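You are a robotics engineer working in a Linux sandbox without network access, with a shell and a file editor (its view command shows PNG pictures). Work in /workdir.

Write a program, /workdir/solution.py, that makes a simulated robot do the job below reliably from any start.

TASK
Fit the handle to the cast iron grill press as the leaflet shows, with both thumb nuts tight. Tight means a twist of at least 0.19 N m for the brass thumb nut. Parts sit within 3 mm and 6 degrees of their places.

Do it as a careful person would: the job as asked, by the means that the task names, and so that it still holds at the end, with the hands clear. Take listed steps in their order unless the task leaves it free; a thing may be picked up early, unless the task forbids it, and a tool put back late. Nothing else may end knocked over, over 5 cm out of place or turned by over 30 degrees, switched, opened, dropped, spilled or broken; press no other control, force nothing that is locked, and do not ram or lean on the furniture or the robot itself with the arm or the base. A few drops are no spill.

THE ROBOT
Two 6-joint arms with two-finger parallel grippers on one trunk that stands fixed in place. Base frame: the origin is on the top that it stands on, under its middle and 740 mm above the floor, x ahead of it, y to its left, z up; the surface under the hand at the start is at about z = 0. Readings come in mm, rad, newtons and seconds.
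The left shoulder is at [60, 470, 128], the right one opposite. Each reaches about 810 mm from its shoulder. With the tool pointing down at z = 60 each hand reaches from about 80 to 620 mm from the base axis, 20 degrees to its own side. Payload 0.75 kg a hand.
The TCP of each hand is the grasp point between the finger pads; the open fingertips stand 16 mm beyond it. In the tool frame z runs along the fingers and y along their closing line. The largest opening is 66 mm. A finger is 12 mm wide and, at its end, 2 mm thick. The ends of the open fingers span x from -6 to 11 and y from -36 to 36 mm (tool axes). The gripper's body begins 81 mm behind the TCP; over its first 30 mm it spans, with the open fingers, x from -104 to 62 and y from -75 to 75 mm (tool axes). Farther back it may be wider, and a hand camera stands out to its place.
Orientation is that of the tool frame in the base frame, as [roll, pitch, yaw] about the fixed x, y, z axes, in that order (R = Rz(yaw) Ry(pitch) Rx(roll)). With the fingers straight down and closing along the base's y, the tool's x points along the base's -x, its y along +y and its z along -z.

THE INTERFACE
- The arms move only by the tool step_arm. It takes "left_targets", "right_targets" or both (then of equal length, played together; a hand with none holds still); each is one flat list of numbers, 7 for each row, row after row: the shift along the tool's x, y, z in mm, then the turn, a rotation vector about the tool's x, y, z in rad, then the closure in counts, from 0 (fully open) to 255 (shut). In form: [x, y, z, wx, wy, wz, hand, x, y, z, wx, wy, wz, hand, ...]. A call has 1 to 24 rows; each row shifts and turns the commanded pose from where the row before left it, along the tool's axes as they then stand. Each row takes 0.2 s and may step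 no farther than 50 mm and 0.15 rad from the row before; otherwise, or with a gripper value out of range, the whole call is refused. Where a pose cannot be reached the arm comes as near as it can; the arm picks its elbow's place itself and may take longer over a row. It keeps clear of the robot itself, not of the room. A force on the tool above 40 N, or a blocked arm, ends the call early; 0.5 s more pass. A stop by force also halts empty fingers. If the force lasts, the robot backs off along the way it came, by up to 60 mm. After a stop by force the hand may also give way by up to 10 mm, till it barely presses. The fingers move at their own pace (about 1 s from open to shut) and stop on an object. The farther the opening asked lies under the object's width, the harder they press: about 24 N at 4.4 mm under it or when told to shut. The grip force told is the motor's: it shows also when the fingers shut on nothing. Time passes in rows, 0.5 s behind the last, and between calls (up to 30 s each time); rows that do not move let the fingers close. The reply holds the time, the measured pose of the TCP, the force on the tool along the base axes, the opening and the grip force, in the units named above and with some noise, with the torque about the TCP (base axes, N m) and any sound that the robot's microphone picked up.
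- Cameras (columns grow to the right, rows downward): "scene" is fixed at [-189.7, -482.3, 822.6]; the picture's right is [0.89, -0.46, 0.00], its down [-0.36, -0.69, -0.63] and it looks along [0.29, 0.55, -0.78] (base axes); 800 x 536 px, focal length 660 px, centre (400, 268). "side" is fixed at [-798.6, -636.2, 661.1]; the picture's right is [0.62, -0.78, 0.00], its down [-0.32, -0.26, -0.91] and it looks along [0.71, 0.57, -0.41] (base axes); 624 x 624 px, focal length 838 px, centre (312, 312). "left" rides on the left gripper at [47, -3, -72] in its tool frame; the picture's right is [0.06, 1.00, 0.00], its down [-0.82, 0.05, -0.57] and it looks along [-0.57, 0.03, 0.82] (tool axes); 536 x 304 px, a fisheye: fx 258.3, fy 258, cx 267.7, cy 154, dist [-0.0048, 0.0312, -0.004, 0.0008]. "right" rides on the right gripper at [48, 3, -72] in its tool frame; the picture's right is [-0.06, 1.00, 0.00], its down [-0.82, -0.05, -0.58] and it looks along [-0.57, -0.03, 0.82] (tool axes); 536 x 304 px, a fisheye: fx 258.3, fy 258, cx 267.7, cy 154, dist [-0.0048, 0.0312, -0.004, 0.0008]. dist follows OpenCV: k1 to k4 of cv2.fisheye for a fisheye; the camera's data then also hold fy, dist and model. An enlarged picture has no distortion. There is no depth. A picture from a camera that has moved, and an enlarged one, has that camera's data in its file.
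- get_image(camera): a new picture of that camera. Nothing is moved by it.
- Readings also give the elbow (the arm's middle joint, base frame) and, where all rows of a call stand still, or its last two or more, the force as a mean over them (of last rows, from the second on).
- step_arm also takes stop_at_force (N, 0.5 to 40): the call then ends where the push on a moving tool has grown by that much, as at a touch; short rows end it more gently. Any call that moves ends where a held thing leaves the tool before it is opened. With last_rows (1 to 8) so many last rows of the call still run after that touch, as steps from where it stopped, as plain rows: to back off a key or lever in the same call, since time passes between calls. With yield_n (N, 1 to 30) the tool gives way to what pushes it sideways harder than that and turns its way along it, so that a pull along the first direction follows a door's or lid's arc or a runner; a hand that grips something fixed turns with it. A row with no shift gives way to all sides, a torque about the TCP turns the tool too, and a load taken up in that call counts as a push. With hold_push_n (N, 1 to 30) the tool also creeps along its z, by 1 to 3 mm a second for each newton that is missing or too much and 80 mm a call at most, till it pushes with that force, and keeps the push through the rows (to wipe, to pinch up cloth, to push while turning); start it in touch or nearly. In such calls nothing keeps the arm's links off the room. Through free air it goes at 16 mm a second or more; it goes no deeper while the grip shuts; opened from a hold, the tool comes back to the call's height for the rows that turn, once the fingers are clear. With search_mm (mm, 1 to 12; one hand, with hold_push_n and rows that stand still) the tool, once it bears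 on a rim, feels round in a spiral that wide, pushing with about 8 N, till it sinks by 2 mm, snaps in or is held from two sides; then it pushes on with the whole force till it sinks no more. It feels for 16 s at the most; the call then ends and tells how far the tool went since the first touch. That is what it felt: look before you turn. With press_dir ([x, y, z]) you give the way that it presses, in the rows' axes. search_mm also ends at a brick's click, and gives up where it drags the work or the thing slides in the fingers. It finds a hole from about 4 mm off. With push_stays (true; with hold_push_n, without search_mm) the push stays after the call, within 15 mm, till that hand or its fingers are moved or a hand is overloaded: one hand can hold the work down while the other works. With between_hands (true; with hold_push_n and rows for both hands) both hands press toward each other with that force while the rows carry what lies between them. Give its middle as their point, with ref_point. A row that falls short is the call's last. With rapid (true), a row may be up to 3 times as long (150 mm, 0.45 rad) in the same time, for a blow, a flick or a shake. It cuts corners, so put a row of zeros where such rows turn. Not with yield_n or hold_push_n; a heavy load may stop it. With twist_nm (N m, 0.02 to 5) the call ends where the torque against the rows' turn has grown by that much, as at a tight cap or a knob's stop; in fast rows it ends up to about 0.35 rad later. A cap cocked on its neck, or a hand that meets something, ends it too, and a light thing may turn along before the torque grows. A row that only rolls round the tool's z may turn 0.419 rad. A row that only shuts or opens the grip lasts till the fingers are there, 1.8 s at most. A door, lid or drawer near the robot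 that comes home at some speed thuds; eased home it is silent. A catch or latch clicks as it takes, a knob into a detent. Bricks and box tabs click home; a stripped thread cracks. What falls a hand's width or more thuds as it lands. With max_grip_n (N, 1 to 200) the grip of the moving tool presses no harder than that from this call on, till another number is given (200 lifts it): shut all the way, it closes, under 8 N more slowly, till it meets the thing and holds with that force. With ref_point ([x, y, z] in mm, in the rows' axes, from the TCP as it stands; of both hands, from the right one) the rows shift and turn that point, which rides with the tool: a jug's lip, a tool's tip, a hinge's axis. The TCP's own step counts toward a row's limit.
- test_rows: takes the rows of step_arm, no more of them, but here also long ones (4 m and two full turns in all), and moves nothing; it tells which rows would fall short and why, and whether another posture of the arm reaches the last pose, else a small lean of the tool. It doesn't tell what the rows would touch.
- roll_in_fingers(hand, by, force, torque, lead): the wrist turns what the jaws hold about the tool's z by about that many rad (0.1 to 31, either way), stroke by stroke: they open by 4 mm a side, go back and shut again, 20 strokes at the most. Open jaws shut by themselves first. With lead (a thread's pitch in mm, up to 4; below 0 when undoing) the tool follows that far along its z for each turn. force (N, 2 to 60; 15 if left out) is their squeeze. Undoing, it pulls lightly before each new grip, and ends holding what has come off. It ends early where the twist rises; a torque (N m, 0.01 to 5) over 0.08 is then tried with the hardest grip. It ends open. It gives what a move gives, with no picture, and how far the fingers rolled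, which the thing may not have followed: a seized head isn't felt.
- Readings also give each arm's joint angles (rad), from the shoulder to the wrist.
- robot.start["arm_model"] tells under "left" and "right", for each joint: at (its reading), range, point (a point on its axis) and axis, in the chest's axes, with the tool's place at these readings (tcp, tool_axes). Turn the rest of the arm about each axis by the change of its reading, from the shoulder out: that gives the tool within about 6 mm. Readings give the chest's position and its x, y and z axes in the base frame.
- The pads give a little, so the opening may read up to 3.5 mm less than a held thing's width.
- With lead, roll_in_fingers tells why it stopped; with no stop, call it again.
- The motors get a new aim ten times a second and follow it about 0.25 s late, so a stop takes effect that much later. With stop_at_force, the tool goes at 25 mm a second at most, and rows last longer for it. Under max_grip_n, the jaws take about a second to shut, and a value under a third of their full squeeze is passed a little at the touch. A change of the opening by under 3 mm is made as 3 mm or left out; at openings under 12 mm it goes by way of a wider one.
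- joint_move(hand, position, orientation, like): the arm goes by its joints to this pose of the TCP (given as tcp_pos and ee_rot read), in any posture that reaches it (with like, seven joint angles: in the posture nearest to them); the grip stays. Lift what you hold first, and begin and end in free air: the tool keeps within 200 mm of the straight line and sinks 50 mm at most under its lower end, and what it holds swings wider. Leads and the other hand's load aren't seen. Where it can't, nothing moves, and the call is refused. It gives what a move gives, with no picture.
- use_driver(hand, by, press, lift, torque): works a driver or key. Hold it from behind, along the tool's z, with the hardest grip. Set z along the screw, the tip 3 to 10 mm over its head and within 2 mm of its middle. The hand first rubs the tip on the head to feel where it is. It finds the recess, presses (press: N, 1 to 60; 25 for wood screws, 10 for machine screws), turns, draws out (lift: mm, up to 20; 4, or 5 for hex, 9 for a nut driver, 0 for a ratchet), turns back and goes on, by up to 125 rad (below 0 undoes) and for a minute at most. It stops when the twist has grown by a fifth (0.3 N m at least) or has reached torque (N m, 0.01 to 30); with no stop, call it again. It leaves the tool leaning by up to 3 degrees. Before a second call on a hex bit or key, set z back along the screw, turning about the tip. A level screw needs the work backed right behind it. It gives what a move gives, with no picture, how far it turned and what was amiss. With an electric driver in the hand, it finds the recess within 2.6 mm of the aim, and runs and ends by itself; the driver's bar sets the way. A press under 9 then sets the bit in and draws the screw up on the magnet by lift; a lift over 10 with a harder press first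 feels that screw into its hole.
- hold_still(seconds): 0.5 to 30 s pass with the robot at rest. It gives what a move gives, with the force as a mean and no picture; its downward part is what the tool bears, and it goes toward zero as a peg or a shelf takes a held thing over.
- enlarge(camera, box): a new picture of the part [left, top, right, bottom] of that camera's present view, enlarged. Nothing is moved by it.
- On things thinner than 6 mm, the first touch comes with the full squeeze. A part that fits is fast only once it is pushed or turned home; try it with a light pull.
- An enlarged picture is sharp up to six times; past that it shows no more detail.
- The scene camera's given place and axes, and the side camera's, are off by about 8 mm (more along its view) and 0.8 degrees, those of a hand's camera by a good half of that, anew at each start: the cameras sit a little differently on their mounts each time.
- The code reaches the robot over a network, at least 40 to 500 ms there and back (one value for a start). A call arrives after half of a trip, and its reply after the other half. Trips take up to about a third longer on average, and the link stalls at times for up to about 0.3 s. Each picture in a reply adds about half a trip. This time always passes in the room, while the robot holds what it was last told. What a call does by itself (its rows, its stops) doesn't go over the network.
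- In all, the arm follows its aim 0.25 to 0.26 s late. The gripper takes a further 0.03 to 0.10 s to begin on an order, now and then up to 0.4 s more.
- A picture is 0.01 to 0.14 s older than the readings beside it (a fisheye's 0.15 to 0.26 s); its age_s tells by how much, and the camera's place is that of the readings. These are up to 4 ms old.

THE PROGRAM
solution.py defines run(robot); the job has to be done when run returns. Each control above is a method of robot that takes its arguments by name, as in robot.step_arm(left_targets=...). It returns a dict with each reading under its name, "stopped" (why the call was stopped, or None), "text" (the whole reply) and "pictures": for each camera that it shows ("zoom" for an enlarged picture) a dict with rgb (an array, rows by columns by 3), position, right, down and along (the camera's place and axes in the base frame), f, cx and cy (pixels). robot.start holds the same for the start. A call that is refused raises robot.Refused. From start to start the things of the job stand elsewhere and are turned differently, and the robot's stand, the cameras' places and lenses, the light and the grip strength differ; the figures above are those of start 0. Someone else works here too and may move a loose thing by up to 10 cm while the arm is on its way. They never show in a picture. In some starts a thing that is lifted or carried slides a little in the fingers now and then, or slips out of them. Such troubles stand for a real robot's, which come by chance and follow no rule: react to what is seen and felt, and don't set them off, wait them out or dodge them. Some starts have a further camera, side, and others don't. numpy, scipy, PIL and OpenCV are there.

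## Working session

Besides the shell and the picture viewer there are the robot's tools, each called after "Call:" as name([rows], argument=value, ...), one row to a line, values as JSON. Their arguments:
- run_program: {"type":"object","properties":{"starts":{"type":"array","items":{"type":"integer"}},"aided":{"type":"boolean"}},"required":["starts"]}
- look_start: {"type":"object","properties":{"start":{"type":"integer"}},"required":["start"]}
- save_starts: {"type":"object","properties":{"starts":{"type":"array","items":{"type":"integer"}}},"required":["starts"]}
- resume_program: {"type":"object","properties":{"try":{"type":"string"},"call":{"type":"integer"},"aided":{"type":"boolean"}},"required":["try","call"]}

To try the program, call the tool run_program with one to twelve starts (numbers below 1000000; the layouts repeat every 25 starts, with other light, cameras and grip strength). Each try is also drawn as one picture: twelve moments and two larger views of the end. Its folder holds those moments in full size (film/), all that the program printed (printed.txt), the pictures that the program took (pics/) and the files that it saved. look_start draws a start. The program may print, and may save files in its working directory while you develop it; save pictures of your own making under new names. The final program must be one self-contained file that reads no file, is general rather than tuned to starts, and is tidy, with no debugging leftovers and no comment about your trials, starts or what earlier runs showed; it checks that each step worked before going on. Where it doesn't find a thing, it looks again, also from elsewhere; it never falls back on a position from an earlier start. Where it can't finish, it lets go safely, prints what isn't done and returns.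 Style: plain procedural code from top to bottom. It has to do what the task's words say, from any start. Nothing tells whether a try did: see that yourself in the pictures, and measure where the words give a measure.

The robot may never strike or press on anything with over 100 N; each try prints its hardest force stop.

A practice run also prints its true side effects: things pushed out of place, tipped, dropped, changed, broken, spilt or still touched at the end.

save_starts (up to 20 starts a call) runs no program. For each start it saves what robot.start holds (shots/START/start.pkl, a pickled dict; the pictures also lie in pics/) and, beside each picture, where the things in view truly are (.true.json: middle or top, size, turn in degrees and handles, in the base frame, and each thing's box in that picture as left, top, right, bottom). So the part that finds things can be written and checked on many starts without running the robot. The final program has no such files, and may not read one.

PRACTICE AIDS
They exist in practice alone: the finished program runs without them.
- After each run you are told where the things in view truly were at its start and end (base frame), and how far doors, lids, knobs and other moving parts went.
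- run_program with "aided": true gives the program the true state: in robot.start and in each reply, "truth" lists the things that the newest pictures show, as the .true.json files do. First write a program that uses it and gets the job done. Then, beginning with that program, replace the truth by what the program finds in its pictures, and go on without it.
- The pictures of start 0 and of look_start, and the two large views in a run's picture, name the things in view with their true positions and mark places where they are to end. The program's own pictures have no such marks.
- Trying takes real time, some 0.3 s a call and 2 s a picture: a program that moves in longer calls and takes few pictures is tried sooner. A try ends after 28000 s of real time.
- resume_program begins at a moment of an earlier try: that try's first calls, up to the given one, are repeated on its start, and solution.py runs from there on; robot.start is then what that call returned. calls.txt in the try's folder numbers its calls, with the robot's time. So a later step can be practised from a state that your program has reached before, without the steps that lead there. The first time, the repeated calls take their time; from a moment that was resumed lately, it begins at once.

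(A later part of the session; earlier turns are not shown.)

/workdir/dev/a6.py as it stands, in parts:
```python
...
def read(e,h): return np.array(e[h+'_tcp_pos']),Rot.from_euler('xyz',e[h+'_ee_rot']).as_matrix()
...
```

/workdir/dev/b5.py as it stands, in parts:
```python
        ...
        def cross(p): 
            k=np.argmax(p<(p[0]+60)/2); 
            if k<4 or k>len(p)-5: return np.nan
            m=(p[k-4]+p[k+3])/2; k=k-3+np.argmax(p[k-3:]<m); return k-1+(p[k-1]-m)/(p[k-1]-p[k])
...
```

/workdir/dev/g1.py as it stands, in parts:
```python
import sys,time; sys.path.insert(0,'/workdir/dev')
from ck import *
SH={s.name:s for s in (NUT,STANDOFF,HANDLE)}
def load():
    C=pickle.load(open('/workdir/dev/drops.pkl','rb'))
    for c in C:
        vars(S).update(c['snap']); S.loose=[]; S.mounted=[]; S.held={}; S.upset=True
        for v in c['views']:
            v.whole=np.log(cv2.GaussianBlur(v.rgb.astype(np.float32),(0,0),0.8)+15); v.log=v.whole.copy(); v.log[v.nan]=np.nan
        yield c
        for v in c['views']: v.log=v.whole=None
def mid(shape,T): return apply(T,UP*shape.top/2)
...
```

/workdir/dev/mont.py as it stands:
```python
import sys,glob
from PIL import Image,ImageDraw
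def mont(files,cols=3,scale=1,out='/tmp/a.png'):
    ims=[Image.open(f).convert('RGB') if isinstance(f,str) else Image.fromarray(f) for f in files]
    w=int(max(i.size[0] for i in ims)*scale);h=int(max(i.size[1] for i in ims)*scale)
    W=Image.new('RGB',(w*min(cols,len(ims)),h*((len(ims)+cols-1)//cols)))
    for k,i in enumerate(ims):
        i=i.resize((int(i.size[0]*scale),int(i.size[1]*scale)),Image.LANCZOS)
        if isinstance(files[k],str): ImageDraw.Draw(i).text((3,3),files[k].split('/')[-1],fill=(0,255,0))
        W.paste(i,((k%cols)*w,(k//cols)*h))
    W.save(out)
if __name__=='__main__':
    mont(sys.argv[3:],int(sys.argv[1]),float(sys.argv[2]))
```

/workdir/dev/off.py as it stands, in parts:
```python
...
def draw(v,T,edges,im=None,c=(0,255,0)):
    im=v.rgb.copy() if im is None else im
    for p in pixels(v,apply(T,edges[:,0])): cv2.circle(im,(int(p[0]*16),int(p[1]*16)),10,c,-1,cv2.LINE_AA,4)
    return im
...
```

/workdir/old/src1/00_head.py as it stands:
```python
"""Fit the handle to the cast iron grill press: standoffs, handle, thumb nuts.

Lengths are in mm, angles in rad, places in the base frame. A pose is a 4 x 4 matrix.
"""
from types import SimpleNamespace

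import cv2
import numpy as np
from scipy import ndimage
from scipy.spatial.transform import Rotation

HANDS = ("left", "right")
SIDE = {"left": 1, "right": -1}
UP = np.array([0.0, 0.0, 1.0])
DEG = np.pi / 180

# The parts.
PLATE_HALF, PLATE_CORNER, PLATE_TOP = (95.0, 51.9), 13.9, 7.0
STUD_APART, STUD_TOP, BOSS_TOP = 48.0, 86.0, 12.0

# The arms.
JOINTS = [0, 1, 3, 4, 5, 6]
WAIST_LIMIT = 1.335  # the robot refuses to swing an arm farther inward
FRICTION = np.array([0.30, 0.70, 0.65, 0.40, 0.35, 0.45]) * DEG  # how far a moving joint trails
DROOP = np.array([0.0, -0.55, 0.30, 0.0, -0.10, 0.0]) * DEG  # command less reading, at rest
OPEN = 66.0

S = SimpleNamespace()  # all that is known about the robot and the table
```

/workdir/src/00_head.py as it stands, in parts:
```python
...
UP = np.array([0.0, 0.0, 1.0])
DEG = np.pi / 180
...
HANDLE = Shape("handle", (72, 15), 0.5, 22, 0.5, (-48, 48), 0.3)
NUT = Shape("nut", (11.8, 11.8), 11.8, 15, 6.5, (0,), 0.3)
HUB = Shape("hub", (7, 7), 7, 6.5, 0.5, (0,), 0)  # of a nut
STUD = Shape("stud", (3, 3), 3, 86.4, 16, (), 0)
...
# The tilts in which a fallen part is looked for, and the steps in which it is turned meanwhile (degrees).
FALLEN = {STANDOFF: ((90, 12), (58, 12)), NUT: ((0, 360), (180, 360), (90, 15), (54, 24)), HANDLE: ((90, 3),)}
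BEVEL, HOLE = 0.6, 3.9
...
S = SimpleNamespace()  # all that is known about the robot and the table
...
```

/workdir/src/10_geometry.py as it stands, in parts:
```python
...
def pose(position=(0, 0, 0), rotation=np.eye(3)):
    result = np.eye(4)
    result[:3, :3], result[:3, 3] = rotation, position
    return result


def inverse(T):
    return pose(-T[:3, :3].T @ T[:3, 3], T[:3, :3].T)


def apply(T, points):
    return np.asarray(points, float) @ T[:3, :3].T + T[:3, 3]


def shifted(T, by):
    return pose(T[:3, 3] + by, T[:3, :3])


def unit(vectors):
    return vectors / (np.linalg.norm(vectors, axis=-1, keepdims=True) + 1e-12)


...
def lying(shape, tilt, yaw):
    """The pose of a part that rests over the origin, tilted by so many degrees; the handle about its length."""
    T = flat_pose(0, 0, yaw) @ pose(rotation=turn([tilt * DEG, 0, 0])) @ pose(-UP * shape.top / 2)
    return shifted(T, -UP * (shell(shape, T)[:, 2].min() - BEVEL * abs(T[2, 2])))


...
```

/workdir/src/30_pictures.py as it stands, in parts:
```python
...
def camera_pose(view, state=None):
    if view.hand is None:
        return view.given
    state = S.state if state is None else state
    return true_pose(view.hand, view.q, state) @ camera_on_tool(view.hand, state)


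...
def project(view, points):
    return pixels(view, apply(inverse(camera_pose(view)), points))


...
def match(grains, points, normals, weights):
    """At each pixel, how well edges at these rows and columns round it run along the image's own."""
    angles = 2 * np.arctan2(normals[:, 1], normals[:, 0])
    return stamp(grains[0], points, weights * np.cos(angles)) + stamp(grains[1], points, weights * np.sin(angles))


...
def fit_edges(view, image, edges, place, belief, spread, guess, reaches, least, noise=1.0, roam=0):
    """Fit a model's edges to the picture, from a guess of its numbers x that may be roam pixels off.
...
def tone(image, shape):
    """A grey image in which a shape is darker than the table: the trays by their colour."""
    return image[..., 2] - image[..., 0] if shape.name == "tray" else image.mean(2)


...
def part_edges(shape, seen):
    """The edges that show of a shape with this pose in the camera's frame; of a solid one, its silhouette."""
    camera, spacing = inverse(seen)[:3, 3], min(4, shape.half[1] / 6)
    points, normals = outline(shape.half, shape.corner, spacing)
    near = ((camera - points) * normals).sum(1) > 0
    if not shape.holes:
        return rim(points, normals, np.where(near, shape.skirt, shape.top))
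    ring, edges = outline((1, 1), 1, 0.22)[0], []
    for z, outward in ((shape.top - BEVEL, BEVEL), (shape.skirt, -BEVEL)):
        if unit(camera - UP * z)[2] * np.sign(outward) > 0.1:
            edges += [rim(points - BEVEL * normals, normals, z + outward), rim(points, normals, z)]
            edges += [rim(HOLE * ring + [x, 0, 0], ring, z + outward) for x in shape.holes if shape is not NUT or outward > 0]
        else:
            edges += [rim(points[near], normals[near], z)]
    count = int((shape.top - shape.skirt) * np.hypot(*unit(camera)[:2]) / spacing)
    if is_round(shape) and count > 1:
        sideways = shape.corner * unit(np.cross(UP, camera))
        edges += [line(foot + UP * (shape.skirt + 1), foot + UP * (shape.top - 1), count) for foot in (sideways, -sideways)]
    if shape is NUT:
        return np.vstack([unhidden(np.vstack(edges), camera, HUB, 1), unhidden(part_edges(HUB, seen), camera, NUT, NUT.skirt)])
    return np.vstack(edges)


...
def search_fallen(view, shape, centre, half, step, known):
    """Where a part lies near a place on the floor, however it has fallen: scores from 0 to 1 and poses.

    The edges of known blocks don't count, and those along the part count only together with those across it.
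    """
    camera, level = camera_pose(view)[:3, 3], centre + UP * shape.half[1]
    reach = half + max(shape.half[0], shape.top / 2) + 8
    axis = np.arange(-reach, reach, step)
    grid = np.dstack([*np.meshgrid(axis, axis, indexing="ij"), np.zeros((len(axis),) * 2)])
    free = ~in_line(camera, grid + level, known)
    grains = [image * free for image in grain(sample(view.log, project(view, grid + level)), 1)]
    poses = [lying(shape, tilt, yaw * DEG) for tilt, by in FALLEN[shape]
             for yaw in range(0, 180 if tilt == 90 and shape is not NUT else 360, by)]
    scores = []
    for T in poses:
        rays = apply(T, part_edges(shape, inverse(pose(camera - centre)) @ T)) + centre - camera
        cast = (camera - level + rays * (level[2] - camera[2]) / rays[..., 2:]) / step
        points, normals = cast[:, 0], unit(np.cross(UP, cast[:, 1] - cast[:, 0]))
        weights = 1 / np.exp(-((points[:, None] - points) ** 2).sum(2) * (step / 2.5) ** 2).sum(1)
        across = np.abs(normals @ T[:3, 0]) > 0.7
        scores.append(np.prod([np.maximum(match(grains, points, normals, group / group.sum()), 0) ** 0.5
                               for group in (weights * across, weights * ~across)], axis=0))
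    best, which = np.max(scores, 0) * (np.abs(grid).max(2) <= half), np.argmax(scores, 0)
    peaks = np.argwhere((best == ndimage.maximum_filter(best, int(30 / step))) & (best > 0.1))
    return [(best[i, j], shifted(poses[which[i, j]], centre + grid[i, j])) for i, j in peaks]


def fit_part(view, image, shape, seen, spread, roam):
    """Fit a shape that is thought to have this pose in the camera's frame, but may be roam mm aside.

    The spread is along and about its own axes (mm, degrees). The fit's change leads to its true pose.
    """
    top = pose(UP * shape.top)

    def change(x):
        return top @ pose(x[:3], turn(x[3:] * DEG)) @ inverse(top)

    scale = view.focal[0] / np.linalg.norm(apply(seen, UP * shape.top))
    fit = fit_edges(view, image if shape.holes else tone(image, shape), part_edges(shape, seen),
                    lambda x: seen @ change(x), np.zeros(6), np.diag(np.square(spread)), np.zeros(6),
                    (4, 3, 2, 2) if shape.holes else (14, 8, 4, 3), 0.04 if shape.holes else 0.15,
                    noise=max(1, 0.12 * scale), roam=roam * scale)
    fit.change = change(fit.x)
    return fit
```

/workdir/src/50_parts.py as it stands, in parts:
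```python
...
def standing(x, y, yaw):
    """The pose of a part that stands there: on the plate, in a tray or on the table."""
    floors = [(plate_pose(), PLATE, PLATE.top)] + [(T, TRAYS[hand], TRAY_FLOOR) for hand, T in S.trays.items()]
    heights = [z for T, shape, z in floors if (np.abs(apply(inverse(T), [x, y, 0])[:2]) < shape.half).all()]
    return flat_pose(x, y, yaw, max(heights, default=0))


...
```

```bash
cd /workdir && python3 - <<'E'
import sys; sys.path.insert(0,'/workdir/dev'); from ed import *
s=open('/workdir/src/30_pictures.py').read()
a=s.index('    poses = [lying(shape'); b=s.index('def fit_part')
s=s[:a]+'''    inside, found = np.abs(grid).max(2) <= half, []
    for T in (lying(shape, tilt, yaw * DEG) for tilt, by in FALLEN[shape]
              for yaw in range(0, 180 if tilt == 90 and shape is not NUT else 360, by)):
        rays = apply(T, part_edges(shape, inverse(pose(camera - centre)) @ T)) + centre - camera
        cast = (camera - level + rays * (level[2] - camera[2]) / rays[..., 2:]) / step
        points, normals = cast[:, 0], unit(np.cross(UP, cast[:, 1] - cast[:, 0]))
        weights = 1 / np.exp(-((points[:, None] - points) ** 2).sum(2) * (step / 2.5) ** 2).sum(1)
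        across = np.abs(normals @ T[:3, 0]) > 0.7
        score = np.prod([np.maximum(match(grains, points, normals, group / group.sum()), 0) ** 0.5
                         for group in (weights * across, weights * ~across)], axis=0)
        peaks = np.argwhere((score == cv2.dilate(score, np.ones((15, 15)))) & (score > 0.25) & inside)
        found += [(score[i, j], shifted(T, centre + grid[i, j])) for i, j in peaks]
    return found


'''+s[b:]
open('/workdir/src/30_pictures.py','w').write(s)
E
cat > dev/g3.py <<'E'
from g1 import *
k=int(sys.argv[1]); step=float(sys.argv[2]); ims=[]
def fitfall(v,sh,T):
    cam=inverse(camera_pose(v))
    for rnd in range(2):
        fit=fit_part(v,v.log,sh,cam@T,(3,3,3,10,10,0.01),0); T=T@fit.change
    return T,fit
for c in load():
    sh=SH[c['name']]
    if sh is HANDLE or len(c['views'])<3: continue
    v=c['views'][k]; S.state=v.state; t=time.time(); cam=camera_pose(v)
    centre=standing(*(c['c'][:2]+[3,-3]),0)[:3,3]
    found=sorted(search_fallen(v,sh,centre,15,step,[]),key=lambda f:-f[0])
    res=[]
    for s,T in found[:8]:
        T2,fit=fitfall(v,sh,T); res.append((fit.count*(2-1/max(fit.share,.01)),s,fit.share,T2,T))
    order=sorted(range(len(res)),key=lambda i:-res[i][0])
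    tilt=lambda T:round(np.degrees(np.arccos(np.clip(T[2,2],-1,1))))
    print(c['run'][-3:],sh.name,c['tilt'],[(i,round(res[i][0]),round(float(res[i][1]),2),round(float(res[i][2]),2),tilt(res[i][3])) for i in order[:3]],(mid(sh,res[order[0]][3])-c['c']).round(1) if res else '',round(time.time()-t,1))
    if res:
        seen=inverse(cam)@res[order[0]][3]; im=draw(v,seen,part_edges(sh,seen)); uv=project(v,c['c'][None])[0]; r=int(v.focal[0]*28/np.linalg.norm(cam[:3,3]-c['c']))
        ims.append(cv2.resize(cv2.getRectSubPix(im,(2*r,2*r),tuple(map(float,uv))),(200,200),interpolation=cv2.INTER_CUBIC))
mont(ims,7,1,'/tmp/a%d.png'%k)
E
python3 dev/g3.py 1 0.7 > /tmp/o1 & python3 dev/g3.py 2 0.5 > /tmp/o2; wait; cat /tmp/o1; echo; cat /tmp/o2
```

```text
302 nut 0.0 [(0, 94, 0.82, 0.79, 0), (1, 30, 0.68, 0.59, 180), (4, -5, 0.54, 0.49, 31)] [ 0.2 -3.5 -3.8] 0.8
302 nut 90.0 [(6, 70, 0.43, 0.89, 89), (0, 52, 0.59, 0.79, 92), (5, 33, 0.43, 0.58, 55)] [ 1.4 -4.8  2.7] 0.8
302 standoff 52.0 [(3, 119, 0.5, 0.88, 52), (0, 118, 0.75, 0.88, 51), (4, 22, 0.5, 0.62, 94)] [ 2.1 -3.5 -0.4] 0.7
302 standoff 64.0 [(4, 22, 0.44, 0.57, 61), (7, 20, 0.39, 0.56, 64), (2, 14, 0.49, 0.58, 81)] [ 2.  -4.6  0.8] 0.7
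303 nut 90.0 [(0, 46, 0.55, 0.76, 89), (1, 20, 0.47, 0.56, 16), (3, 14, 0.45, 0.54, 55)] [ 0.8 -1.4  2.5] 0.8
303 nut 0.0 [(0, 92, 0.79, 0.78, 8), (1, 43, 0.66, 0.62, 175), (6, -17, 0.52, 0.46, 50)] [ 1.6 -2.1 -5.2] 0.8
304 nut 90.0 [(0, 76, 0.56, 0.76, 92), (7, 47, 0.39, 0.62, 56), (2, 32, 0.44, 0.58, 62)] [-5.4 -1.1  0.9] 0.8
304 nut 0.0 [(0, 100, 0.81, 0.8, 6), (3, 67, 0.57, 0.68, 23), (1, 32, 0.66, 0.59, 173)] [-4.8 -0.1 -3.1] 0.8
304 standoff 90.0 [(2, 56, 0.52, 0.83, 92), (1, 52, 0.56, 0.8, 93), (7, 33, 0.29, 0.61, 55)] [-3.6 -0.9  0.5] 0.7
304 standoff 90.0 [(0, 46, 0.57, 0.76, 89), (2, 24, 0.45, 0.64, 82), (1, 18, 0.56, 0.6, 91)] [ 1.6 -1.1  0.9] 0.7
306 nut 0.0 [(0, 62, 0.83, 0.69, 0), (1, 11, 0.7, 0.53, 177), (6, -33, 0.54, 0.41, 44)] [ 2.6  2.1 -3.4] 0.8
306 standoff 90.0 [(0, 84, 0.83, 0.98, 90), (4, 44, 0.5, 0.64, 61), (3, 32, 0.51, 0.6, 63)] [ 2.   3.9 -2.2] 0.7
307 nut 0.0 [(0, 74, 0.83, 0.73, 2), (1, 14, 0.69, 0.54, 175), (4, 5, 0.54, 0.51, 27)] [ 1.4 -2.4 -3. ] 0.8
307 nut 180.0 [(1, 172, 0.89, 1.0, 180), (0, 118, 0.94, 0.86, 1), (5, 36, 0.58, 0.59, 64)] [ 1.7 -1.6 -5.6] 0.8
307 nut 14.0 [(0, 37, 0.78, 0.61, 4), (1, -14, 0.67, 0.46, 174), (7, -16, 0.51, 0.46, 42)] [ 2.  -2.4 -2.1] 0.8
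307 standoff 60.0 [(0, 90, 0.67, 0.78, 60), (3, 85, 0.51, 0.77, 60), (1, 24, 0.63, 0.64, 96)] [ 2.2 -1.6 -0.5] 0.7
308 nut 0.0 [(0, 102, 0.81, 0.81, 1), (1, 20, 0.69, 0.55, 176), (5, -8, 0.51, 0.48, 53)] [ 0.2 -1.6 -6.3] 0.8
308 nut 0.0 []  0.7
308 standoff 0.0 [(0, -14, 0.38, 0.42, 100), (1, -22, 0.36, 0.38, 93), (2, -34, 0.35, 0.4, 58)] [-6.6  1.  -5.1] 0.7
311 nut 0.0 [(0, 94, 0.82, 0.79, 0), (1, 24, 0.69, 0.57, 179), (2, 3, 0.57, 0.51, 27)] [ 4.   2.7 -4.1] 0.8
311 nut 0.0 []  0.7
311 standoff 90.0 [(0, 44, 0.69, 0.63, 96), (1, 28, 0.61, 0.66, 83), (7, 19, 0.38, 0.56, 57)] [2.5 1.2 1.1] 0.7
314 nut 180.0 [(1, 154, 0.88, 0.95, 178), (0, 122, 0.93, 0.87, 2), (2, 30, 0.63, 0.58, 49)] [ 1.6  2.5 -2. ] 0.8
314 standoff 0.0 [(5, 40, 0.38, 0.73, 67), (1, 20, 0.42, 0.56, 51), (6, 10, 0.38, 0.56, 82)] [ 10.3  -1.4 -19.4] 0.7
314 standoff 115.0 [(3, 48, 0.53, 0.65, 65), (0, 28, 0.64, 0.58, 108), (1, 24, 0.54, 0.64, 87)] [ 0.3  1.6 -0.2] 0.7
315 nut 180.0 [(1, 162, 0.84, 0.97, 178), (0, 110, 0.91, 0.84, 2), (4, 32, 0.59, 0.58, 53)] [ 2.   0.8 -4.8] 0.8
315 nut 90.0 [(6, 60, 0.42, 0.83, 93), (1, 59, 0.48, 0.65, 174), (4, 58, 0.43, 0.82, 93)] [1.6 0.5 0.1] 0.9
315 standoff 0.0 [(3, 16, 0.38, 0.59, 92), (6, 16, 0.37, 0.59, 94), (1, 15, 0.39, 0.55, 55)] [-5.9  5.6 -5.9] 0.8
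317 nut 180.0 [(1, 172, 0.88, 1.0, 179), (0, 144, 0.92, 0.94, 1), (2, 28, 0.59, 0.57, 50)] [ 4.9 -0.4 -6.1] 0.9
317 nut 0.0 []  0.7
317 standoff 0.0 [(0, 24, 0.41, 0.58, 46), (4, 16, 0.34, 0.59, 92), (1, 16, 0.4, 0.55, 45)] [13.7 -4.3 -6.8] 0.7
319 nut 0.0 [(0, 94, 0.83, 0.79, 0), (1, 34, 0.71, 0.6, 179), (4, -20, 0.54, 0.45, 39)] [ 2.1  1.9 -1.7] 0.9
319 standoff 90.0 [(1, 12, 0.55, 0.57, 87), (0, 8, 0.62, 0.55, 89), (3, 2, 0.46, 0.51, 82)] [ 5.4  4.9 -4. ] 0.8
322 nut 0.0 [(0, 102, 0.8, 0.81, 0), (1, 60, 0.68, 0.67, 179), (5, 4, 0.5, 0.51, 47)] [ 1.2  1.7 -2.9] 0.8
322 nut 180.0 [(1, 164, 0.92, 0.98, 179), (0, 124, 0.96, 0.88, 2), (6, 1, 0.61, 0.5, 50)] [ 1.9  2.3 -3.9] 0.8
322 standoff 90.0 [(0, 56, 0.59, 0.82, 91), (7, 27, 0.33, 0.59, 55), (2, 16, 0.47, 0.59, 85)] [ 1.5  3.8 -0.5] 0.7

302 nut 0.0 [(0, 63, 0.73, 0.68, 1), (1, -21, 0.54, 0.44, 51), (6, -33, 0.47, 0.42, 56)] [ 0.1 -3.9 -0.6] 1.1
302 nut 90.0 [(0, 16, 0.52, 0.54, 88), (5, -15, 0.37, 0.41, 90), (1, -39, 0.46, 0.41, 92)] [ 1.6 -3.9  2.2] 1.1
302 standoff 52.0 [(0, 32, 0.72, 0.6, 56), (3, -6, 0.45, 0.47, 98), (1, -28, 0.48, 0.34, 86)] [ 1.5 -4.2  0.1] 1.0
302 standoff 64.0 [(1, -26, 0.46, 0.35, 97), (0, -34, 0.49, 0.3, 91), (6, -38, 0.35, 0.28, 98)] [ 5.8 -7.1 -5.8] 1.0
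303 nut 90.0 [(1, -6, 0.45, 0.47, 93), (6, -8, 0.38, 0.45, 94), (0, -16, 0.58, 0.41, 85)] [ 5.8 -0.3  1.1] 1.1
303 nut 0.0 [(0, 19, 0.72, 0.55, 1), (4, -62, 0.55, 0.33, 55), (7, -64, 0.51, 0.32, 55)] [-0.7 -1.4 -0.5] 1.0
304 nut 90.0 [(6, -28, 0.36, 0.43, 52), (5, -32, 0.37, 0.41, 1), (2, -33, 0.4, 0.41, 54)] [-7.7 -1.4 -6.3] 0.9
304 nut 0.0 [(0, 31, 0.74, 0.59, 1), (4, -39, 0.47, 0.4, 57), (3, -54, 0.48, 0.35, 1)] [-5.7 -1.4  0.1] 0.9
304 standoff 90.0 [(0, -6, 0.69, 0.47, 88), (1, -28, 0.61, 0.34, 90), (2, -38, 0.52, 0.28, 84)] [-4.5 -0.3  0.3] 0.9
304 standoff 90.0 [(0, 20, 0.55, 0.62, 95), (2, 8, 0.44, 0.55, 90), (4, -28, 0.39, 0.34, 89)] [-2.6  0.5  0.5] 0.9
306 nut 0.0 [(0, -38, 0.68, 0.39, 2), (1, -58, 0.55, 0.34, 57), (2, -68, 0.55, 0.32, 52)] [ 4.7  1.9 -5.2] 0.9
306 standoff 90.0 [(0, 118, 0.81, 0.86, 90), (2, 4, 0.5, 0.52, 59), (3, -16, 0.46, 0.41, 55)] [ 1.8  3.7 -1.7] 0.9
307 nut 0.0 [(0, 33, 0.71, 0.59, 1), (3, -53, 0.51, 0.36, 174), (1, -82, 0.53, 0.28, 52)] [ 0.8 -1.4  0.2] 0.9
307 nut 180.0 [(0, 18, 0.74, 0.54, 179), (1, -11, 0.73, 0.47, 3), (2, -38, 0.61, 0.4, 52)] [ 1.6 -0.6  0.5] 0.9
307 nut 14.0 [(6, -66, 0.5, 0.32, 54), (2, -68, 0.52, 0.33, 174), (0, -70, 0.71, 0.3, 4)] [ 2.9 -1.1 -2.7] 0.9
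307 standoff 60.0 [(0, 127, 0.61, 0.92, 60), (4, 13, 0.43, 0.54, 58), (1, -6, 0.54, 0.47, 89)] [ 3.8 -3.1 -0.3] 1.0
308 nut 0.0 [(0, 24, 0.72, 0.57, 1), (2, -50, 0.56, 0.36, 59), (1, -66, 0.56, 0.32, 57)] [ 0.2 -0.   0.1] 0.9
308 nut 0.0 []  0.9
308 standoff 0.0 [(6, -28, 0.32, 0.34, 56), (0, -50, 0.37, 0.21, 92), (5, -52, 0.34, 0.19, 87)] [ 8.9 -6.9 -0.5] 0.8
311 nut 0.0 [(0, 12, 0.75, 0.53, 0), (2, -65, 0.56, 0.32, 54), (1, -68, 0.58, 0.32, 50)] [ 3.6  2.  -0.5] 0.9
311 nut 0.0 []  1.1
311 standoff 90.0 [(0, -8, 0.68, 0.45, 92), (1, -12, 0.66, 0.43, 86), (3, -30, 0.4, 0.33, 88)] [ 3.1  2.1 -1. ] 0.9
314 nut 180.0 [(0, 39, 0.89, 0.61, 177), (1, 11, 0.87, 0.53, 2), (7, -68, 0.59, 0.33, 56)] [ 2.4  2.2 -2.4] 0.8
314 standoff 0.0 [(2, -24, 0.37, 0.33, 86), (6, -25, 0.32, 0.25, 92), (0, -31, 0.38, 0.27, 73)] [  9.1  -2.5 -16.9] 0.9
314 standoff 115.0 [(0, -6, 0.58, 0.48, 59), (4, -28, 0.41, 0.34, 92), (2, -30, 0.43, 0.32, 92)] [ 0.3  1.6 -0.9] 0.9
315 nut 180.0 [(1, 52, 0.87, 0.65, 176), (0, -8, 0.88, 0.48, 3), (7, -44, 0.56, 0.39, 53)] [1.9 0.7 0.4] 0.9
315 nut 90.0 [(0, -24, 0.41, 0.36, 92), (2, -30, 0.4, 0.43, 91), (7, -36, 0.36, 0.29, 55)] [1.  0.1 0.1] 0.9
315 standoff 0.0 [(0, -47, 0.36, 0.34, 55), (6, -52, 0.3, 0.2, 94), (4, -56, 0.33, 0.18, 87)] [15.8 -4.  -3.9] 0.9
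317 nut 180.0 [(0, 43, 0.75, 0.6, 176), (1, 3, 0.56, 0.51, 2), (5, -6, 0.49, 0.48, 53)] [ 3.2 -1.7 -0.2] 0.9
317 nut 0.0 []  1.1
317 standoff 0.0 [(3, -22, 0.42, 0.37, 73), (5, -40, 0.37, 0.27, 50), (1, -58, 0.48, 0.17, 67)] [-2.9  1.6  1.4] 0.9
319 nut 0.0 [(0, 49, 0.79, 0.64, 4), (1, -54, 0.65, 0.35, 175), (3, -79, 0.54, 0.29, 55)] [ 1.6  1.7 -0.7] 0.8
319 standoff 90.0 [(3, -48, 0.46, 0.21, 60), (0, -50, 0.69, 0.35, 89), (7, -54, 0.39, 0.17, 53)] [ 7.7 11.6  8.5] 0.9
322 nut 0.0 [(0, 66, 0.78, 0.7, 1), (1, -43, 0.65, 0.38, 177), (2, -79, 0.56, 0.3, 54)] [ 0.8  1.4 -0.5] 0.8
322 nut 180.0 [(1, 45, 0.77, 0.61, 179), (0, 25, 0.78, 0.57, 1), (4, -15, 0.64, 0.46, 53)] [ 1.8  2.3 -2. ] 0.8
322 standoff 90.0 [(0, 4, 0.7, 0.52, 91), (1, -20, 0.56, 0.39, 87), (2, -34, 0.49, 0.31, 92)] [ 0.7  2.7 -0.2] 0.8/workdir/src/30_pictures.py:289: RuntimeWarning: invalid value encountered in divide
  score = np.prod([np.maximum(match(grains, points, normals, group / group.sum()), 0) ** 0.5
```

```bash
cd /workdir && python3 - <<'E'
import sys; sys.path.insert(0,'/workdir/dev'); from ed import *
sub('30_pictures.py','camera, NUT, NUT.skirt)','camera, NUT, NUT.skirt + 0.1)')
sub('30_pictures.py','group / group.sum()','group / (group.sum() + 1e-9)')
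sub('30_pictures.py','''    fit = fit_edges(view, image if shape.holes else tone(image, shape), part_edges(shape, seen),
                    lambda x: seen @ change(x), np.zeros(6), np.diag(np.square(spread)), np.zeros(6),
                    (4, 3, 2, 2) if shape.holes else (14, 8, 4, 3), 0.04 if shape.holes else 0.15,
                    noise=max(1, 0.12 * scale), roam=roam * scale)''','''    reaches = (4, 3, 2, 2) if shape.holes else (14, 8, 4, 3)
    if spread[3] > 5:
        reaches = np.maximum(reaches, np.round(np.array([2, 1.2, 0.7, 0.5]) * scale))
    fit = fit_edges(view, image if shape.holes else tone(image, shape), part_edges(shape, seen),
                    lambda x: seen @ change(x), np.zeros(6), np.diag(np.square(spread)), np.zeros(6),
                    reaches, 0.04 if shape.holes else 0.15, noise=max(1, 0.12 * scale), roam=roam * scale)''')
E
sed -i "s/if sh is HANDLE or len(c\['views'\])<3: continue/if sh is HANDLE or len(c['views'])<3 or (c['tilt']==0 and (sh is STANDOFF or c['run'][-2:]>'07')): continue/; s/order\[:3\]/order[:2]/" dev/g3.py
python3 dev/g3.py 1 0.7 > /tmp/o1 & python3 dev/g3.py 2 0.5 > /tmp/o2; wait; paste /tmp/o1 <(cut -d' ' -f4- /tmp/o2); python3 dev/mont.py 1 1 /tmp/a1.png /tmp/a2.png
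```

```text
302 nut 0.0 [(0, 106, 0.98, 1.0, 2), (1, 30, 0.68, 0.59, 180)] [ 0.5 -3.5 -4.9] 0.8	[(0, 64, 0.89, 0.8, 7), (7, -2, 0.49, 0.49, 45)] [ 1.3 -4.  -1.8] 0.9
302 nut 90.0 [(1, 52, 0.59, 0.79, 92), (5, 48, 0.48, 0.67, 60)] [ 1.3 -5.1  2.4] 0.7	[(0, 64, 0.67, 0.73, 90), (1, -10, 0.48, 0.46, 5)] [ 1.5 -4.1  1.6] 1.0
302 standoff 52.0 [(3, 119, 0.5, 0.88, 52), (0, 118, 0.75, 0.88, 51)] [ 2.1 -3.5 -0.4] 0.5	[(0, 108, 0.72, 0.84, 51), (1, -6, 0.48, 0.47, 75)] [ 1.7 -3.8 -0.2] 0.9
302 standoff 64.0 [(4, 22, 0.44, 0.57, 61), (7, 20, 0.39, 0.56, 64)] [ 2.  -4.6  0.8] 0.5	[(2, 87, 0.42, 0.77, 64), (3, 82, 0.38, 0.76, 64)] [ 3.8 -4.4  0. ] 1.0
303 nut 90.0 [(0, 46, 0.55, 0.76, 89), (3, 16, 0.46, 0.57, 7)] [ 0.8 -1.4  2.5] 0.6	[(1, 14, 0.45, 0.58, 90), (0, 10, 0.58, 0.56, 91)] [  3.1  -0.1 -10.7] 1.1
303 nut 0.0 [(0, 88, 0.94, 0.89, 8), (1, 87, 0.68, 0.87, 24)] [ 0.  -3.  -2.6] 0.5	[(0, 65, 0.9, 0.78, 1), (1, -16, 0.73, 0.43, 54)] [-0.7 -1.4 -0.5] 1.0
304 nut 90.0 [(0, 76, 0.56, 0.76, 92), (1, 38, 0.53, 0.64, 60)] [-5.4 -1.1  0.9] 0.5	[(0, 12, 0.53, 0.53, 84), (1, 0, 0.44, 0.5, 49)] [-6.3 -0.1  2. ] 1.1
304 nut 0.0 [(0, 100, 0.97, 1.0, 6), (4, 73, 0.65, 0.78, 28)] [-4.6 -0.2 -3.9] 0.5	[(0, 61, 0.9, 0.79, 6), (2, -15, 0.56, 0.44, 56)] [-5.7 -0.2 -0.9] 1.0
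304 standoff 90.0 [(2, 56, 0.52, 0.83, 92), (1, 52, 0.56, 0.8, 93)] [-3.6 -0.9  0.5] 0.5	[(0, 72, 0.69, 0.92, 90), (1, -22, 0.61, 0.37, 92)] [-3.9 -0.2  0.1] 1.1
304 standoff 90.0 [(0, 46, 0.57, 0.76, 89), (2, 24, 0.45, 0.64, 82)] [ 1.6 -1.1  0.9] 0.5	[(0, 18, 0.55, 0.6, 94), (2, 2, 0.44, 0.51, 89)] [-2.4  0.5  0.4] 1.1
306 nut 0.0 [(0, 80, 0.96, 0.9, 4), (5, 27, 0.62, 0.61, 34)] [ 2.2  2.4 -2.1] 0.6	[(0, 98, 0.85, 0.93, 1), (5, -17, 0.51, 0.43, 33)] [2.3 2.3 0.2] 1.0
306 standoff 90.0 [(0, 84, 0.83, 0.98, 90), (4, 44, 0.5, 0.64, 61)] [ 2.   3.9 -2.2] 0.6	[(0, 118, 0.81, 0.86, 90), (2, 14, 0.5, 0.58, 60)] [ 1.8  3.7 -1.6] 1.0
307 nut 0.0 [(0, 88, 0.96, 0.94, 6), (4, 67, 0.61, 0.78, 24)] [ 1.8 -1.5 -1.9] 0.8	[(0, 61, 0.85, 0.79, 4), (7, -28, 0.5, 0.38, 44)] [ 1.2 -1.3  0.1] 0.9
307 nut 180.0 [(1, 172, 0.89, 1.0, 180), (0, 112, 0.97, 0.99, 0)] [ 1.7 -1.6 -5.6] 0.8	[(0, 32, 0.86, 0.64, 1), (1, 14, 0.74, 0.53, 177)] [ 1.5 -0.4 -4.5] 0.9
307 nut 14.0 [(0, 58, 0.9, 0.79, 3), (2, 40, 0.65, 0.65, 49)] [ 2.1 -2.4 -0.9] 0.7	[(0, 72, 0.87, 0.84, 16), (5, -29, 0.53, 0.38, 49)] [ 1.  -1.8 -0.2] 0.9
307 standoff 60.0 [(0, 90, 0.67, 0.78, 60), (3, 85, 0.51, 0.77, 60)] [ 2.2 -1.6 -0.5] 0.7	[(0, 125, 0.61, 0.91, 60), (4, 117, 0.43, 0.89, 60)] [ 3.8 -3.1 -0.3] 1.0
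311 standoff 90.0 [(0, 44, 0.69, 0.63, 96), (1, 28, 0.61, 0.66, 83)] [2.5 1.2 1.1] 0.7	[(0, 66, 0.68, 0.88, 91), (1, -20, 0.66, 0.38, 87)] [ 2.9  2.1 -0.1] 0.9
314 nut 180.0 [(1, 154, 0.88, 0.95, 178), (0, 97, 0.97, 0.95, 4)] [ 1.6  2.5 -2. ] 0.9	[(0, 65, 0.96, 0.81, 1), (1, 30, 0.89, 0.58, 179)] [ 1.8  2.4 -5. ] 0.9
314 standoff 115.0 [(3, 48, 0.53, 0.65, 65), (0, 28, 0.64, 0.58, 108)] [ 0.3  1.6 -0.2] 0.8	[(0, 108, 0.58, 0.83, 65), (2, 82, 0.43, 0.98, 115)] [ 0.3  1.2 -0.6] 0.9
315 nut 180.0 [(1, 162, 0.84, 0.97, 178), (0, 95, 0.93, 0.91, 9)] [ 2.   0.8 -4.8] 0.8	[(0, 66, 0.91, 0.83, 6), (1, 34, 0.87, 0.6, 178)] [ 1.5  0.2 -5.6] 0.8
315 nut 90.0 [(3, 59, 0.48, 0.65, 174), (6, 58, 0.43, 0.82, 93)] [ -0.5   2.  -12.1] 0.9	[(2, 42, 0.41, 0.74, 91), (4, 40, 0.41, 0.73, 91)] [0.2 0.3 2.3] 0.9
317 nut 180.0 [(1, 172, 0.88, 1.0, 179), (0, 114, 0.97, 1.0, 0)] [ 4.9 -0.4 -6.1] 0.9	[(0, 51, 0.75, 0.62, 176), (1, 8, 0.71, 0.53, 3)] [ 3.2 -1.7 -0.2] 0.9
319 standoff 90.0 [(1, 12, 0.55, 0.57, 87), (0, 8, 0.62, 0.55, 89)] [ 5.4  4.9 -4. ] 0.8	[(0, 48, 0.69, 0.64, 86), (2, -24, 0.46, 0.36, 87)] [ 3.7  3.1 -2.4] 0.7
322 nut 180.0 [(1, 164, 0.92, 0.98, 179), (0, 107, 0.99, 0.99, 2)] [ 1.9  2.3 -3.9] 0.9	[(0, 60, 0.88, 0.76, 1), (1, 40, 0.77, 0.6, 177)] [ 1.4  2.1 -5.6] 0.7
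322 standoff 90.0 [(0, 56, 0.59, 0.82, 91), (7, 27, 0.33, 0.59, 55)] [ 1.5  3.8 -0.5] 0.8	[(0, 36, 0.7, 0.7, 90), (1, -22, 0.56, 0.38, 87)] [ 0.4  1.7 -1.5] 0.7
```

View /tmp/a.png

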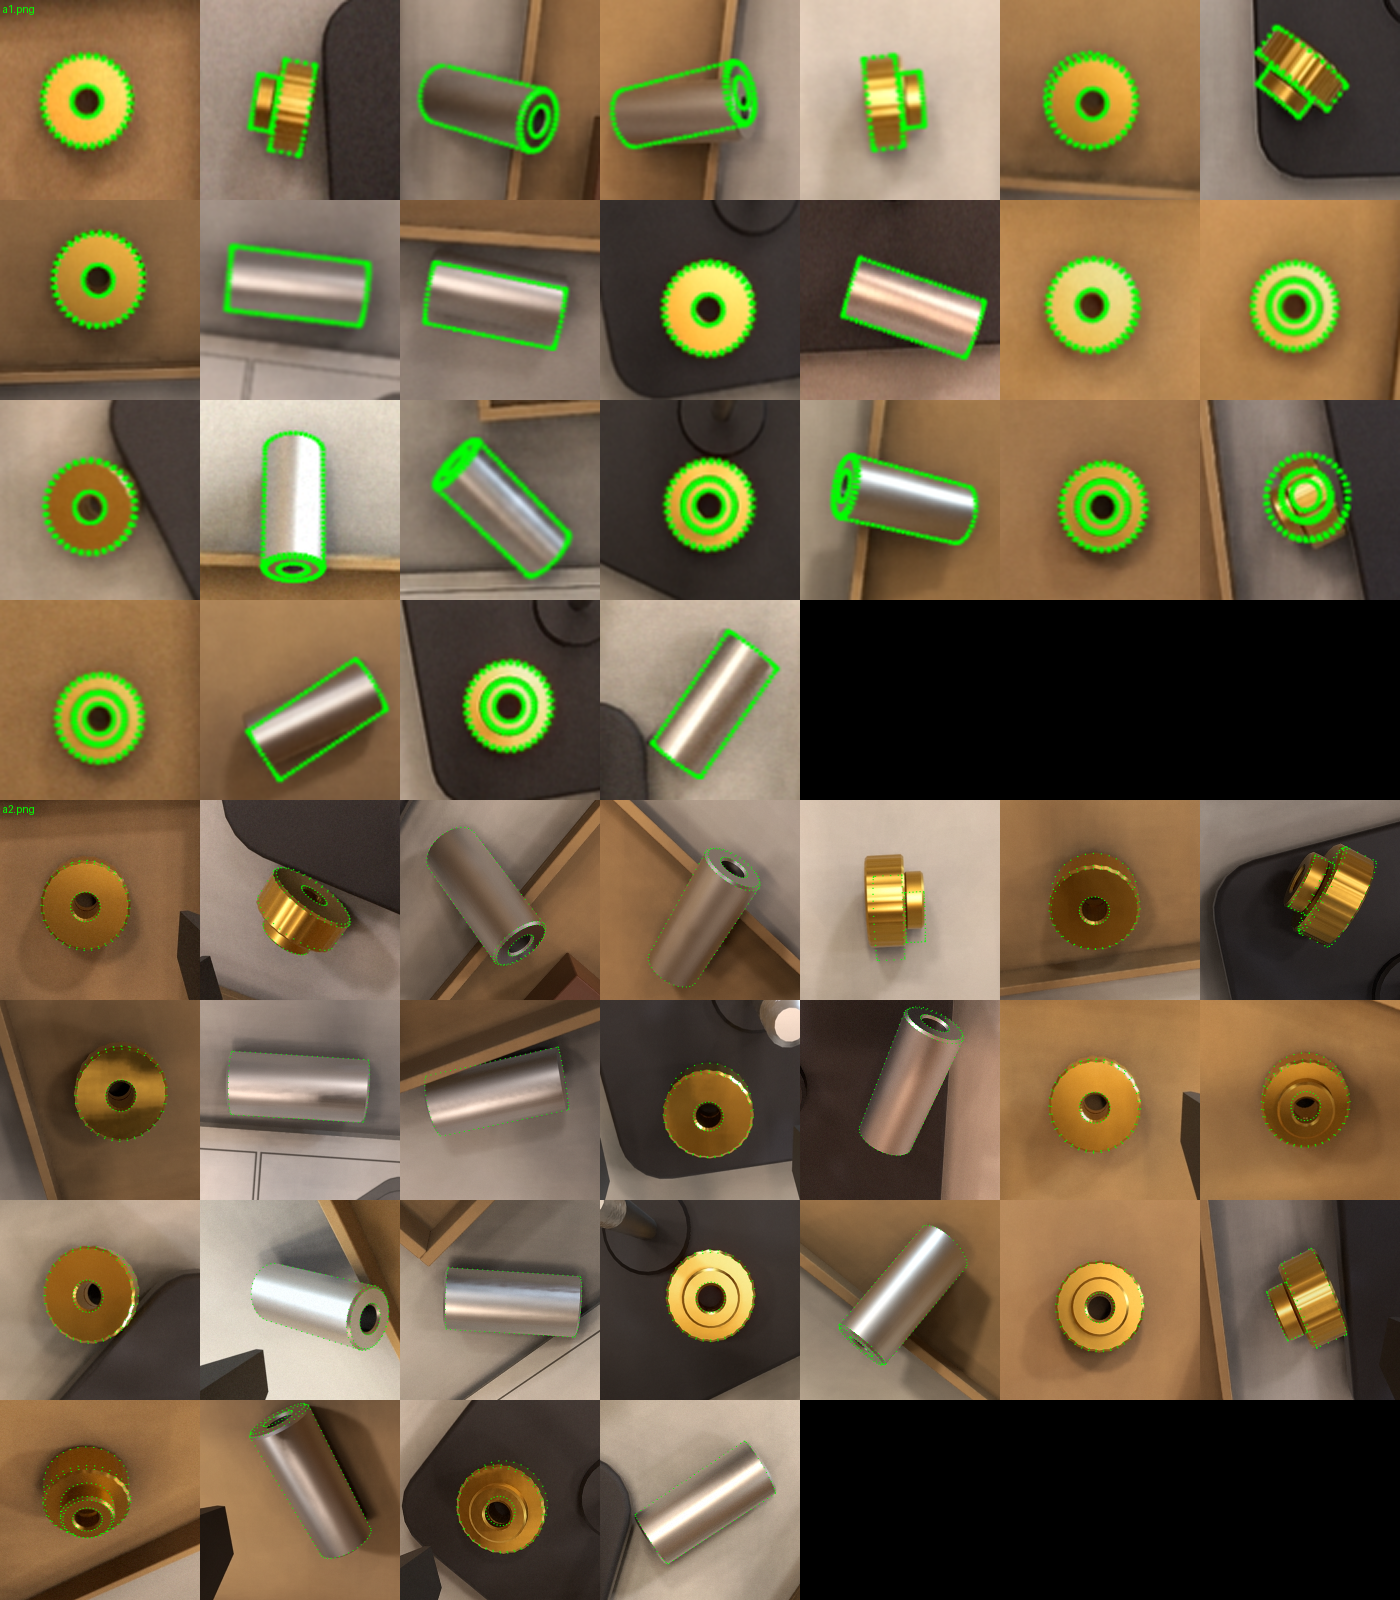

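```bash
cd /workdir && cat > dev/g4.py <<'E'
from g1 import *
ims=[]
for c in load():
    if (c['run'][-3:],c['tilt'],c['name']) in (('303',90,'nut'),('314',180,'nut'),('315',90,'nut')):
        v=c['views'][2]; S.state=v.state; cam=camera_pose(v); uv=project(v,c['c'][None])[0]; d=np.linalg.norm(cam[:3,3]-c['c']); r=int(v.focal[0]*17/d)
        print(c['run'],d,v.focal[0]/d*500/(2*r),'px/mm',unit(cam[:3,3]-c['c']))
        im=cv2.resize(cv2.getRectSubPix(v.rgb,(2*r,2*r),tuple(map(float,uv))),(500,500),interpolation=cv2.INTER_CUBIC); ims.append(im)
mont(ims,3,1)
E
python3 dev/g4.py
```

```text
024_start303 165.51356074347473 14.81864047511236 px/mm [0.18 0.01 0.98]
024_start314 135.86605213675466 14.770563729917155 px/mm [-0.05  0.06  1.  ]
024_start315 135.4437140316338 14.735785853828865 px/mm [-0.43 -0.17  0.88]
```

View /tmp/a.png

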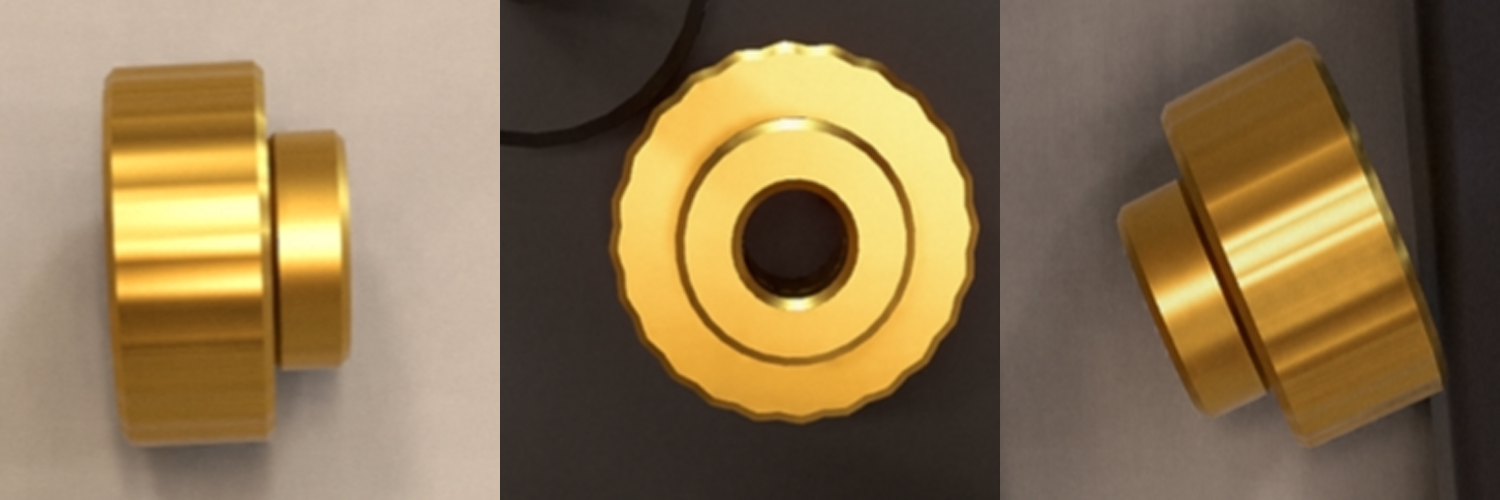

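```bash
cd /workdir && python3 - <<'E'
import sys; sys.path.insert(0,'/workdir/dev'); from ed import *
sub('00_head.py','(11.8, 11.8), 11.8, 15, 6.5,','(11.8, 11.8), 11.8, 15, 5.5,')
sub('00_head.py','(7, 7), 7, 6.5, 0.5','(7.5, 7.5), 7.5, 5.5, 0.5')
sub('00_head.py','(54, 24)','(48, 24)')
E
sed -i "s|fit.count\*(2-1/max(fit.share,.01))|fit.count*(2.5-1.5/max(fit.share,.01))|" dev/g3.py
python3 dev/g3.py 1 0.7 > /tmp/o1 & python3 dev/g3.py 2 0.5 > /tmp/o2; wait; paste /tmp/o1 <(cut -d' ' -f4- /tmp/o2) | grep nut
```

```text
302 nut 0.0 [(5, 121, 0.6, 1.0, 3), (6, 120, 0.6, 1.0, 3)] [-0.1 -3.4 -5.3] 0.5	[(0, 54, 0.89, 0.8, 7), (2, -3, 0.56, 0.59, 26)] [ 1.3 -3.9 -1.8] 0.7
302 nut 90.0 [(1, 78, 0.58, 0.97, 90), (2, 55, 0.51, 0.87, 85)] [ 1.5 -4.6 -3. ] 0.5	[(0, 89, 0.73, 0.85, 90), (1, -41, 0.48, 0.46, 9)] [ 1.5 -4.6 -0.1] 0.6
303 nut 90.0 [(0, 64, 0.58, 0.9, 91), (1, 26, 0.5, 0.73, 91)] [ 0.4 -1.3 -0.5] 0.5	[(0, 64, 0.66, 0.9, 90), (1, 6, 0.5, 0.63, 92)] [ 0.  -1.3 -0.8] 0.6
303 nut 0.0 [(5, 111, 0.63, 0.98, 10), (0, 87, 0.94, 0.9, 3)] [ 1.4 -2.  -3.3] 0.5	[(0, 72, 0.91, 0.85, 0), (2, -48, 0.68, 0.44, 54)] [-0.2 -1.5 -1.1] 0.7
304 nut 90.0 [(0, 66, 0.62, 0.91, 94), (2, 17, 0.48, 0.65, 48)] [-5.2 -0.9  1.9] 0.5	[(3, -8, 0.44, 0.55, 93), (5, -35, 0.43, 0.49, 47)] [-11.2   4.2  -5.1] 0.6
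304 nut 0.0 [(5, 115, 0.64, 1.0, 8), (0, 100, 0.97, 1.0, 5)] [-4.4 -0.2 -3.1] 0.5	[(0, 51, 0.9, 0.79, 7), (2, -56, 0.57, 0.41, 52)] [-5.7 -0.2 -0.9] 0.6
306 nut 0.0 [(6, 76, 0.64, 0.85, 7), (0, 75, 0.96, 0.9, 4)] [ 2.1  2.6 -3.5] 0.5	[(0, 99, 0.85, 0.95, 1), (4, -31, 0.54, 0.49, 22)] [ 2.5  2.3 -0.2] 0.6
307 nut 0.0 [(7, 95, 0.59, 0.92, 8), (0, 85, 0.96, 0.94, 6)] [ 1.1 -1.7 -3.9] 0.5	[(0, 52, 0.86, 0.79, 4), (1, 39, 0.61, 0.74, 12)] [ 1.2 -1.3  0.1] 0.6
307 nut 180.0 [(1, 142, 0.85, 0.93, 178), (0, 111, 0.97, 0.99, 0)] [ 1.6 -1.5 -3.1] 0.5	[(1, 132, 0.78, 0.86, 180), (0, 17, 0.86, 0.66, 0)] [ 1.7 -0.8 -0.5] 0.6
307 nut 14.0 [(0, 48, 0.9, 0.79, 3), (6, 17, 0.62, 0.66, 28)] [ 2.1 -2.4 -0.9] 0.5	[(0, 64, 0.87, 0.84, 16), (3, -70, 0.56, 0.37, 47)] [ 0.9 -1.8 -0.1] 0.6
314 nut 180.0 [(1, 109, 0.82, 0.85, 178), (0, 97, 0.97, 0.96, 4)] [ 1.6  2.5 -4.6] 0.5	[(1, 170, 0.89, 0.98, 180), (0, 55, 0.96, 0.81, 1)] [ 1.9  2.2 -0.7] 0.6
315 nut 180.0 [(1, 157, 0.83, 0.97, 179), (0, 85, 0.93, 0.9, 8)] [ 1.9  0.8 -6.1] 0.5	[(1, 159, 0.87, 0.97, 180), (0, 57, 0.91, 0.83, 6)] [ 1.9  0.6 -1.3] 0.7
315 nut 90.0 [(6, 51, 0.47, 0.84, 92), (1, 24, 0.51, 0.67, 48)] [ 1.5  0.8 -1.9] 0.5	[(0, 51, 0.52, 0.85, 91), (3, 51, 0.45, 0.85, 91)] [ 1.6  1.3 -0.6] 0.6
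317 nut 180.0 [(1, 129, 0.86, 0.89, 177), (0, 114, 0.97, 1.0, 0)] [ 4.7 -0.2 -3.3] 0.5	[(0, 131, 0.78, 0.85, 180), (1, 31, 0.7, 0.7, 1)] [ 3.7 -1.  -1.5] 0.6
322 nut 180.0 [(1, 147, 0.9, 0.94, 179), (0, 106, 0.99, 0.99, 2)] [ 1.9  2.3 -5.2] 0.5	[(1, 167, 0.79, 0.93, 180), (0, 42, 0.89, 0.75, 0)] [ 1.7  2.2 -1.5] 0.8
```

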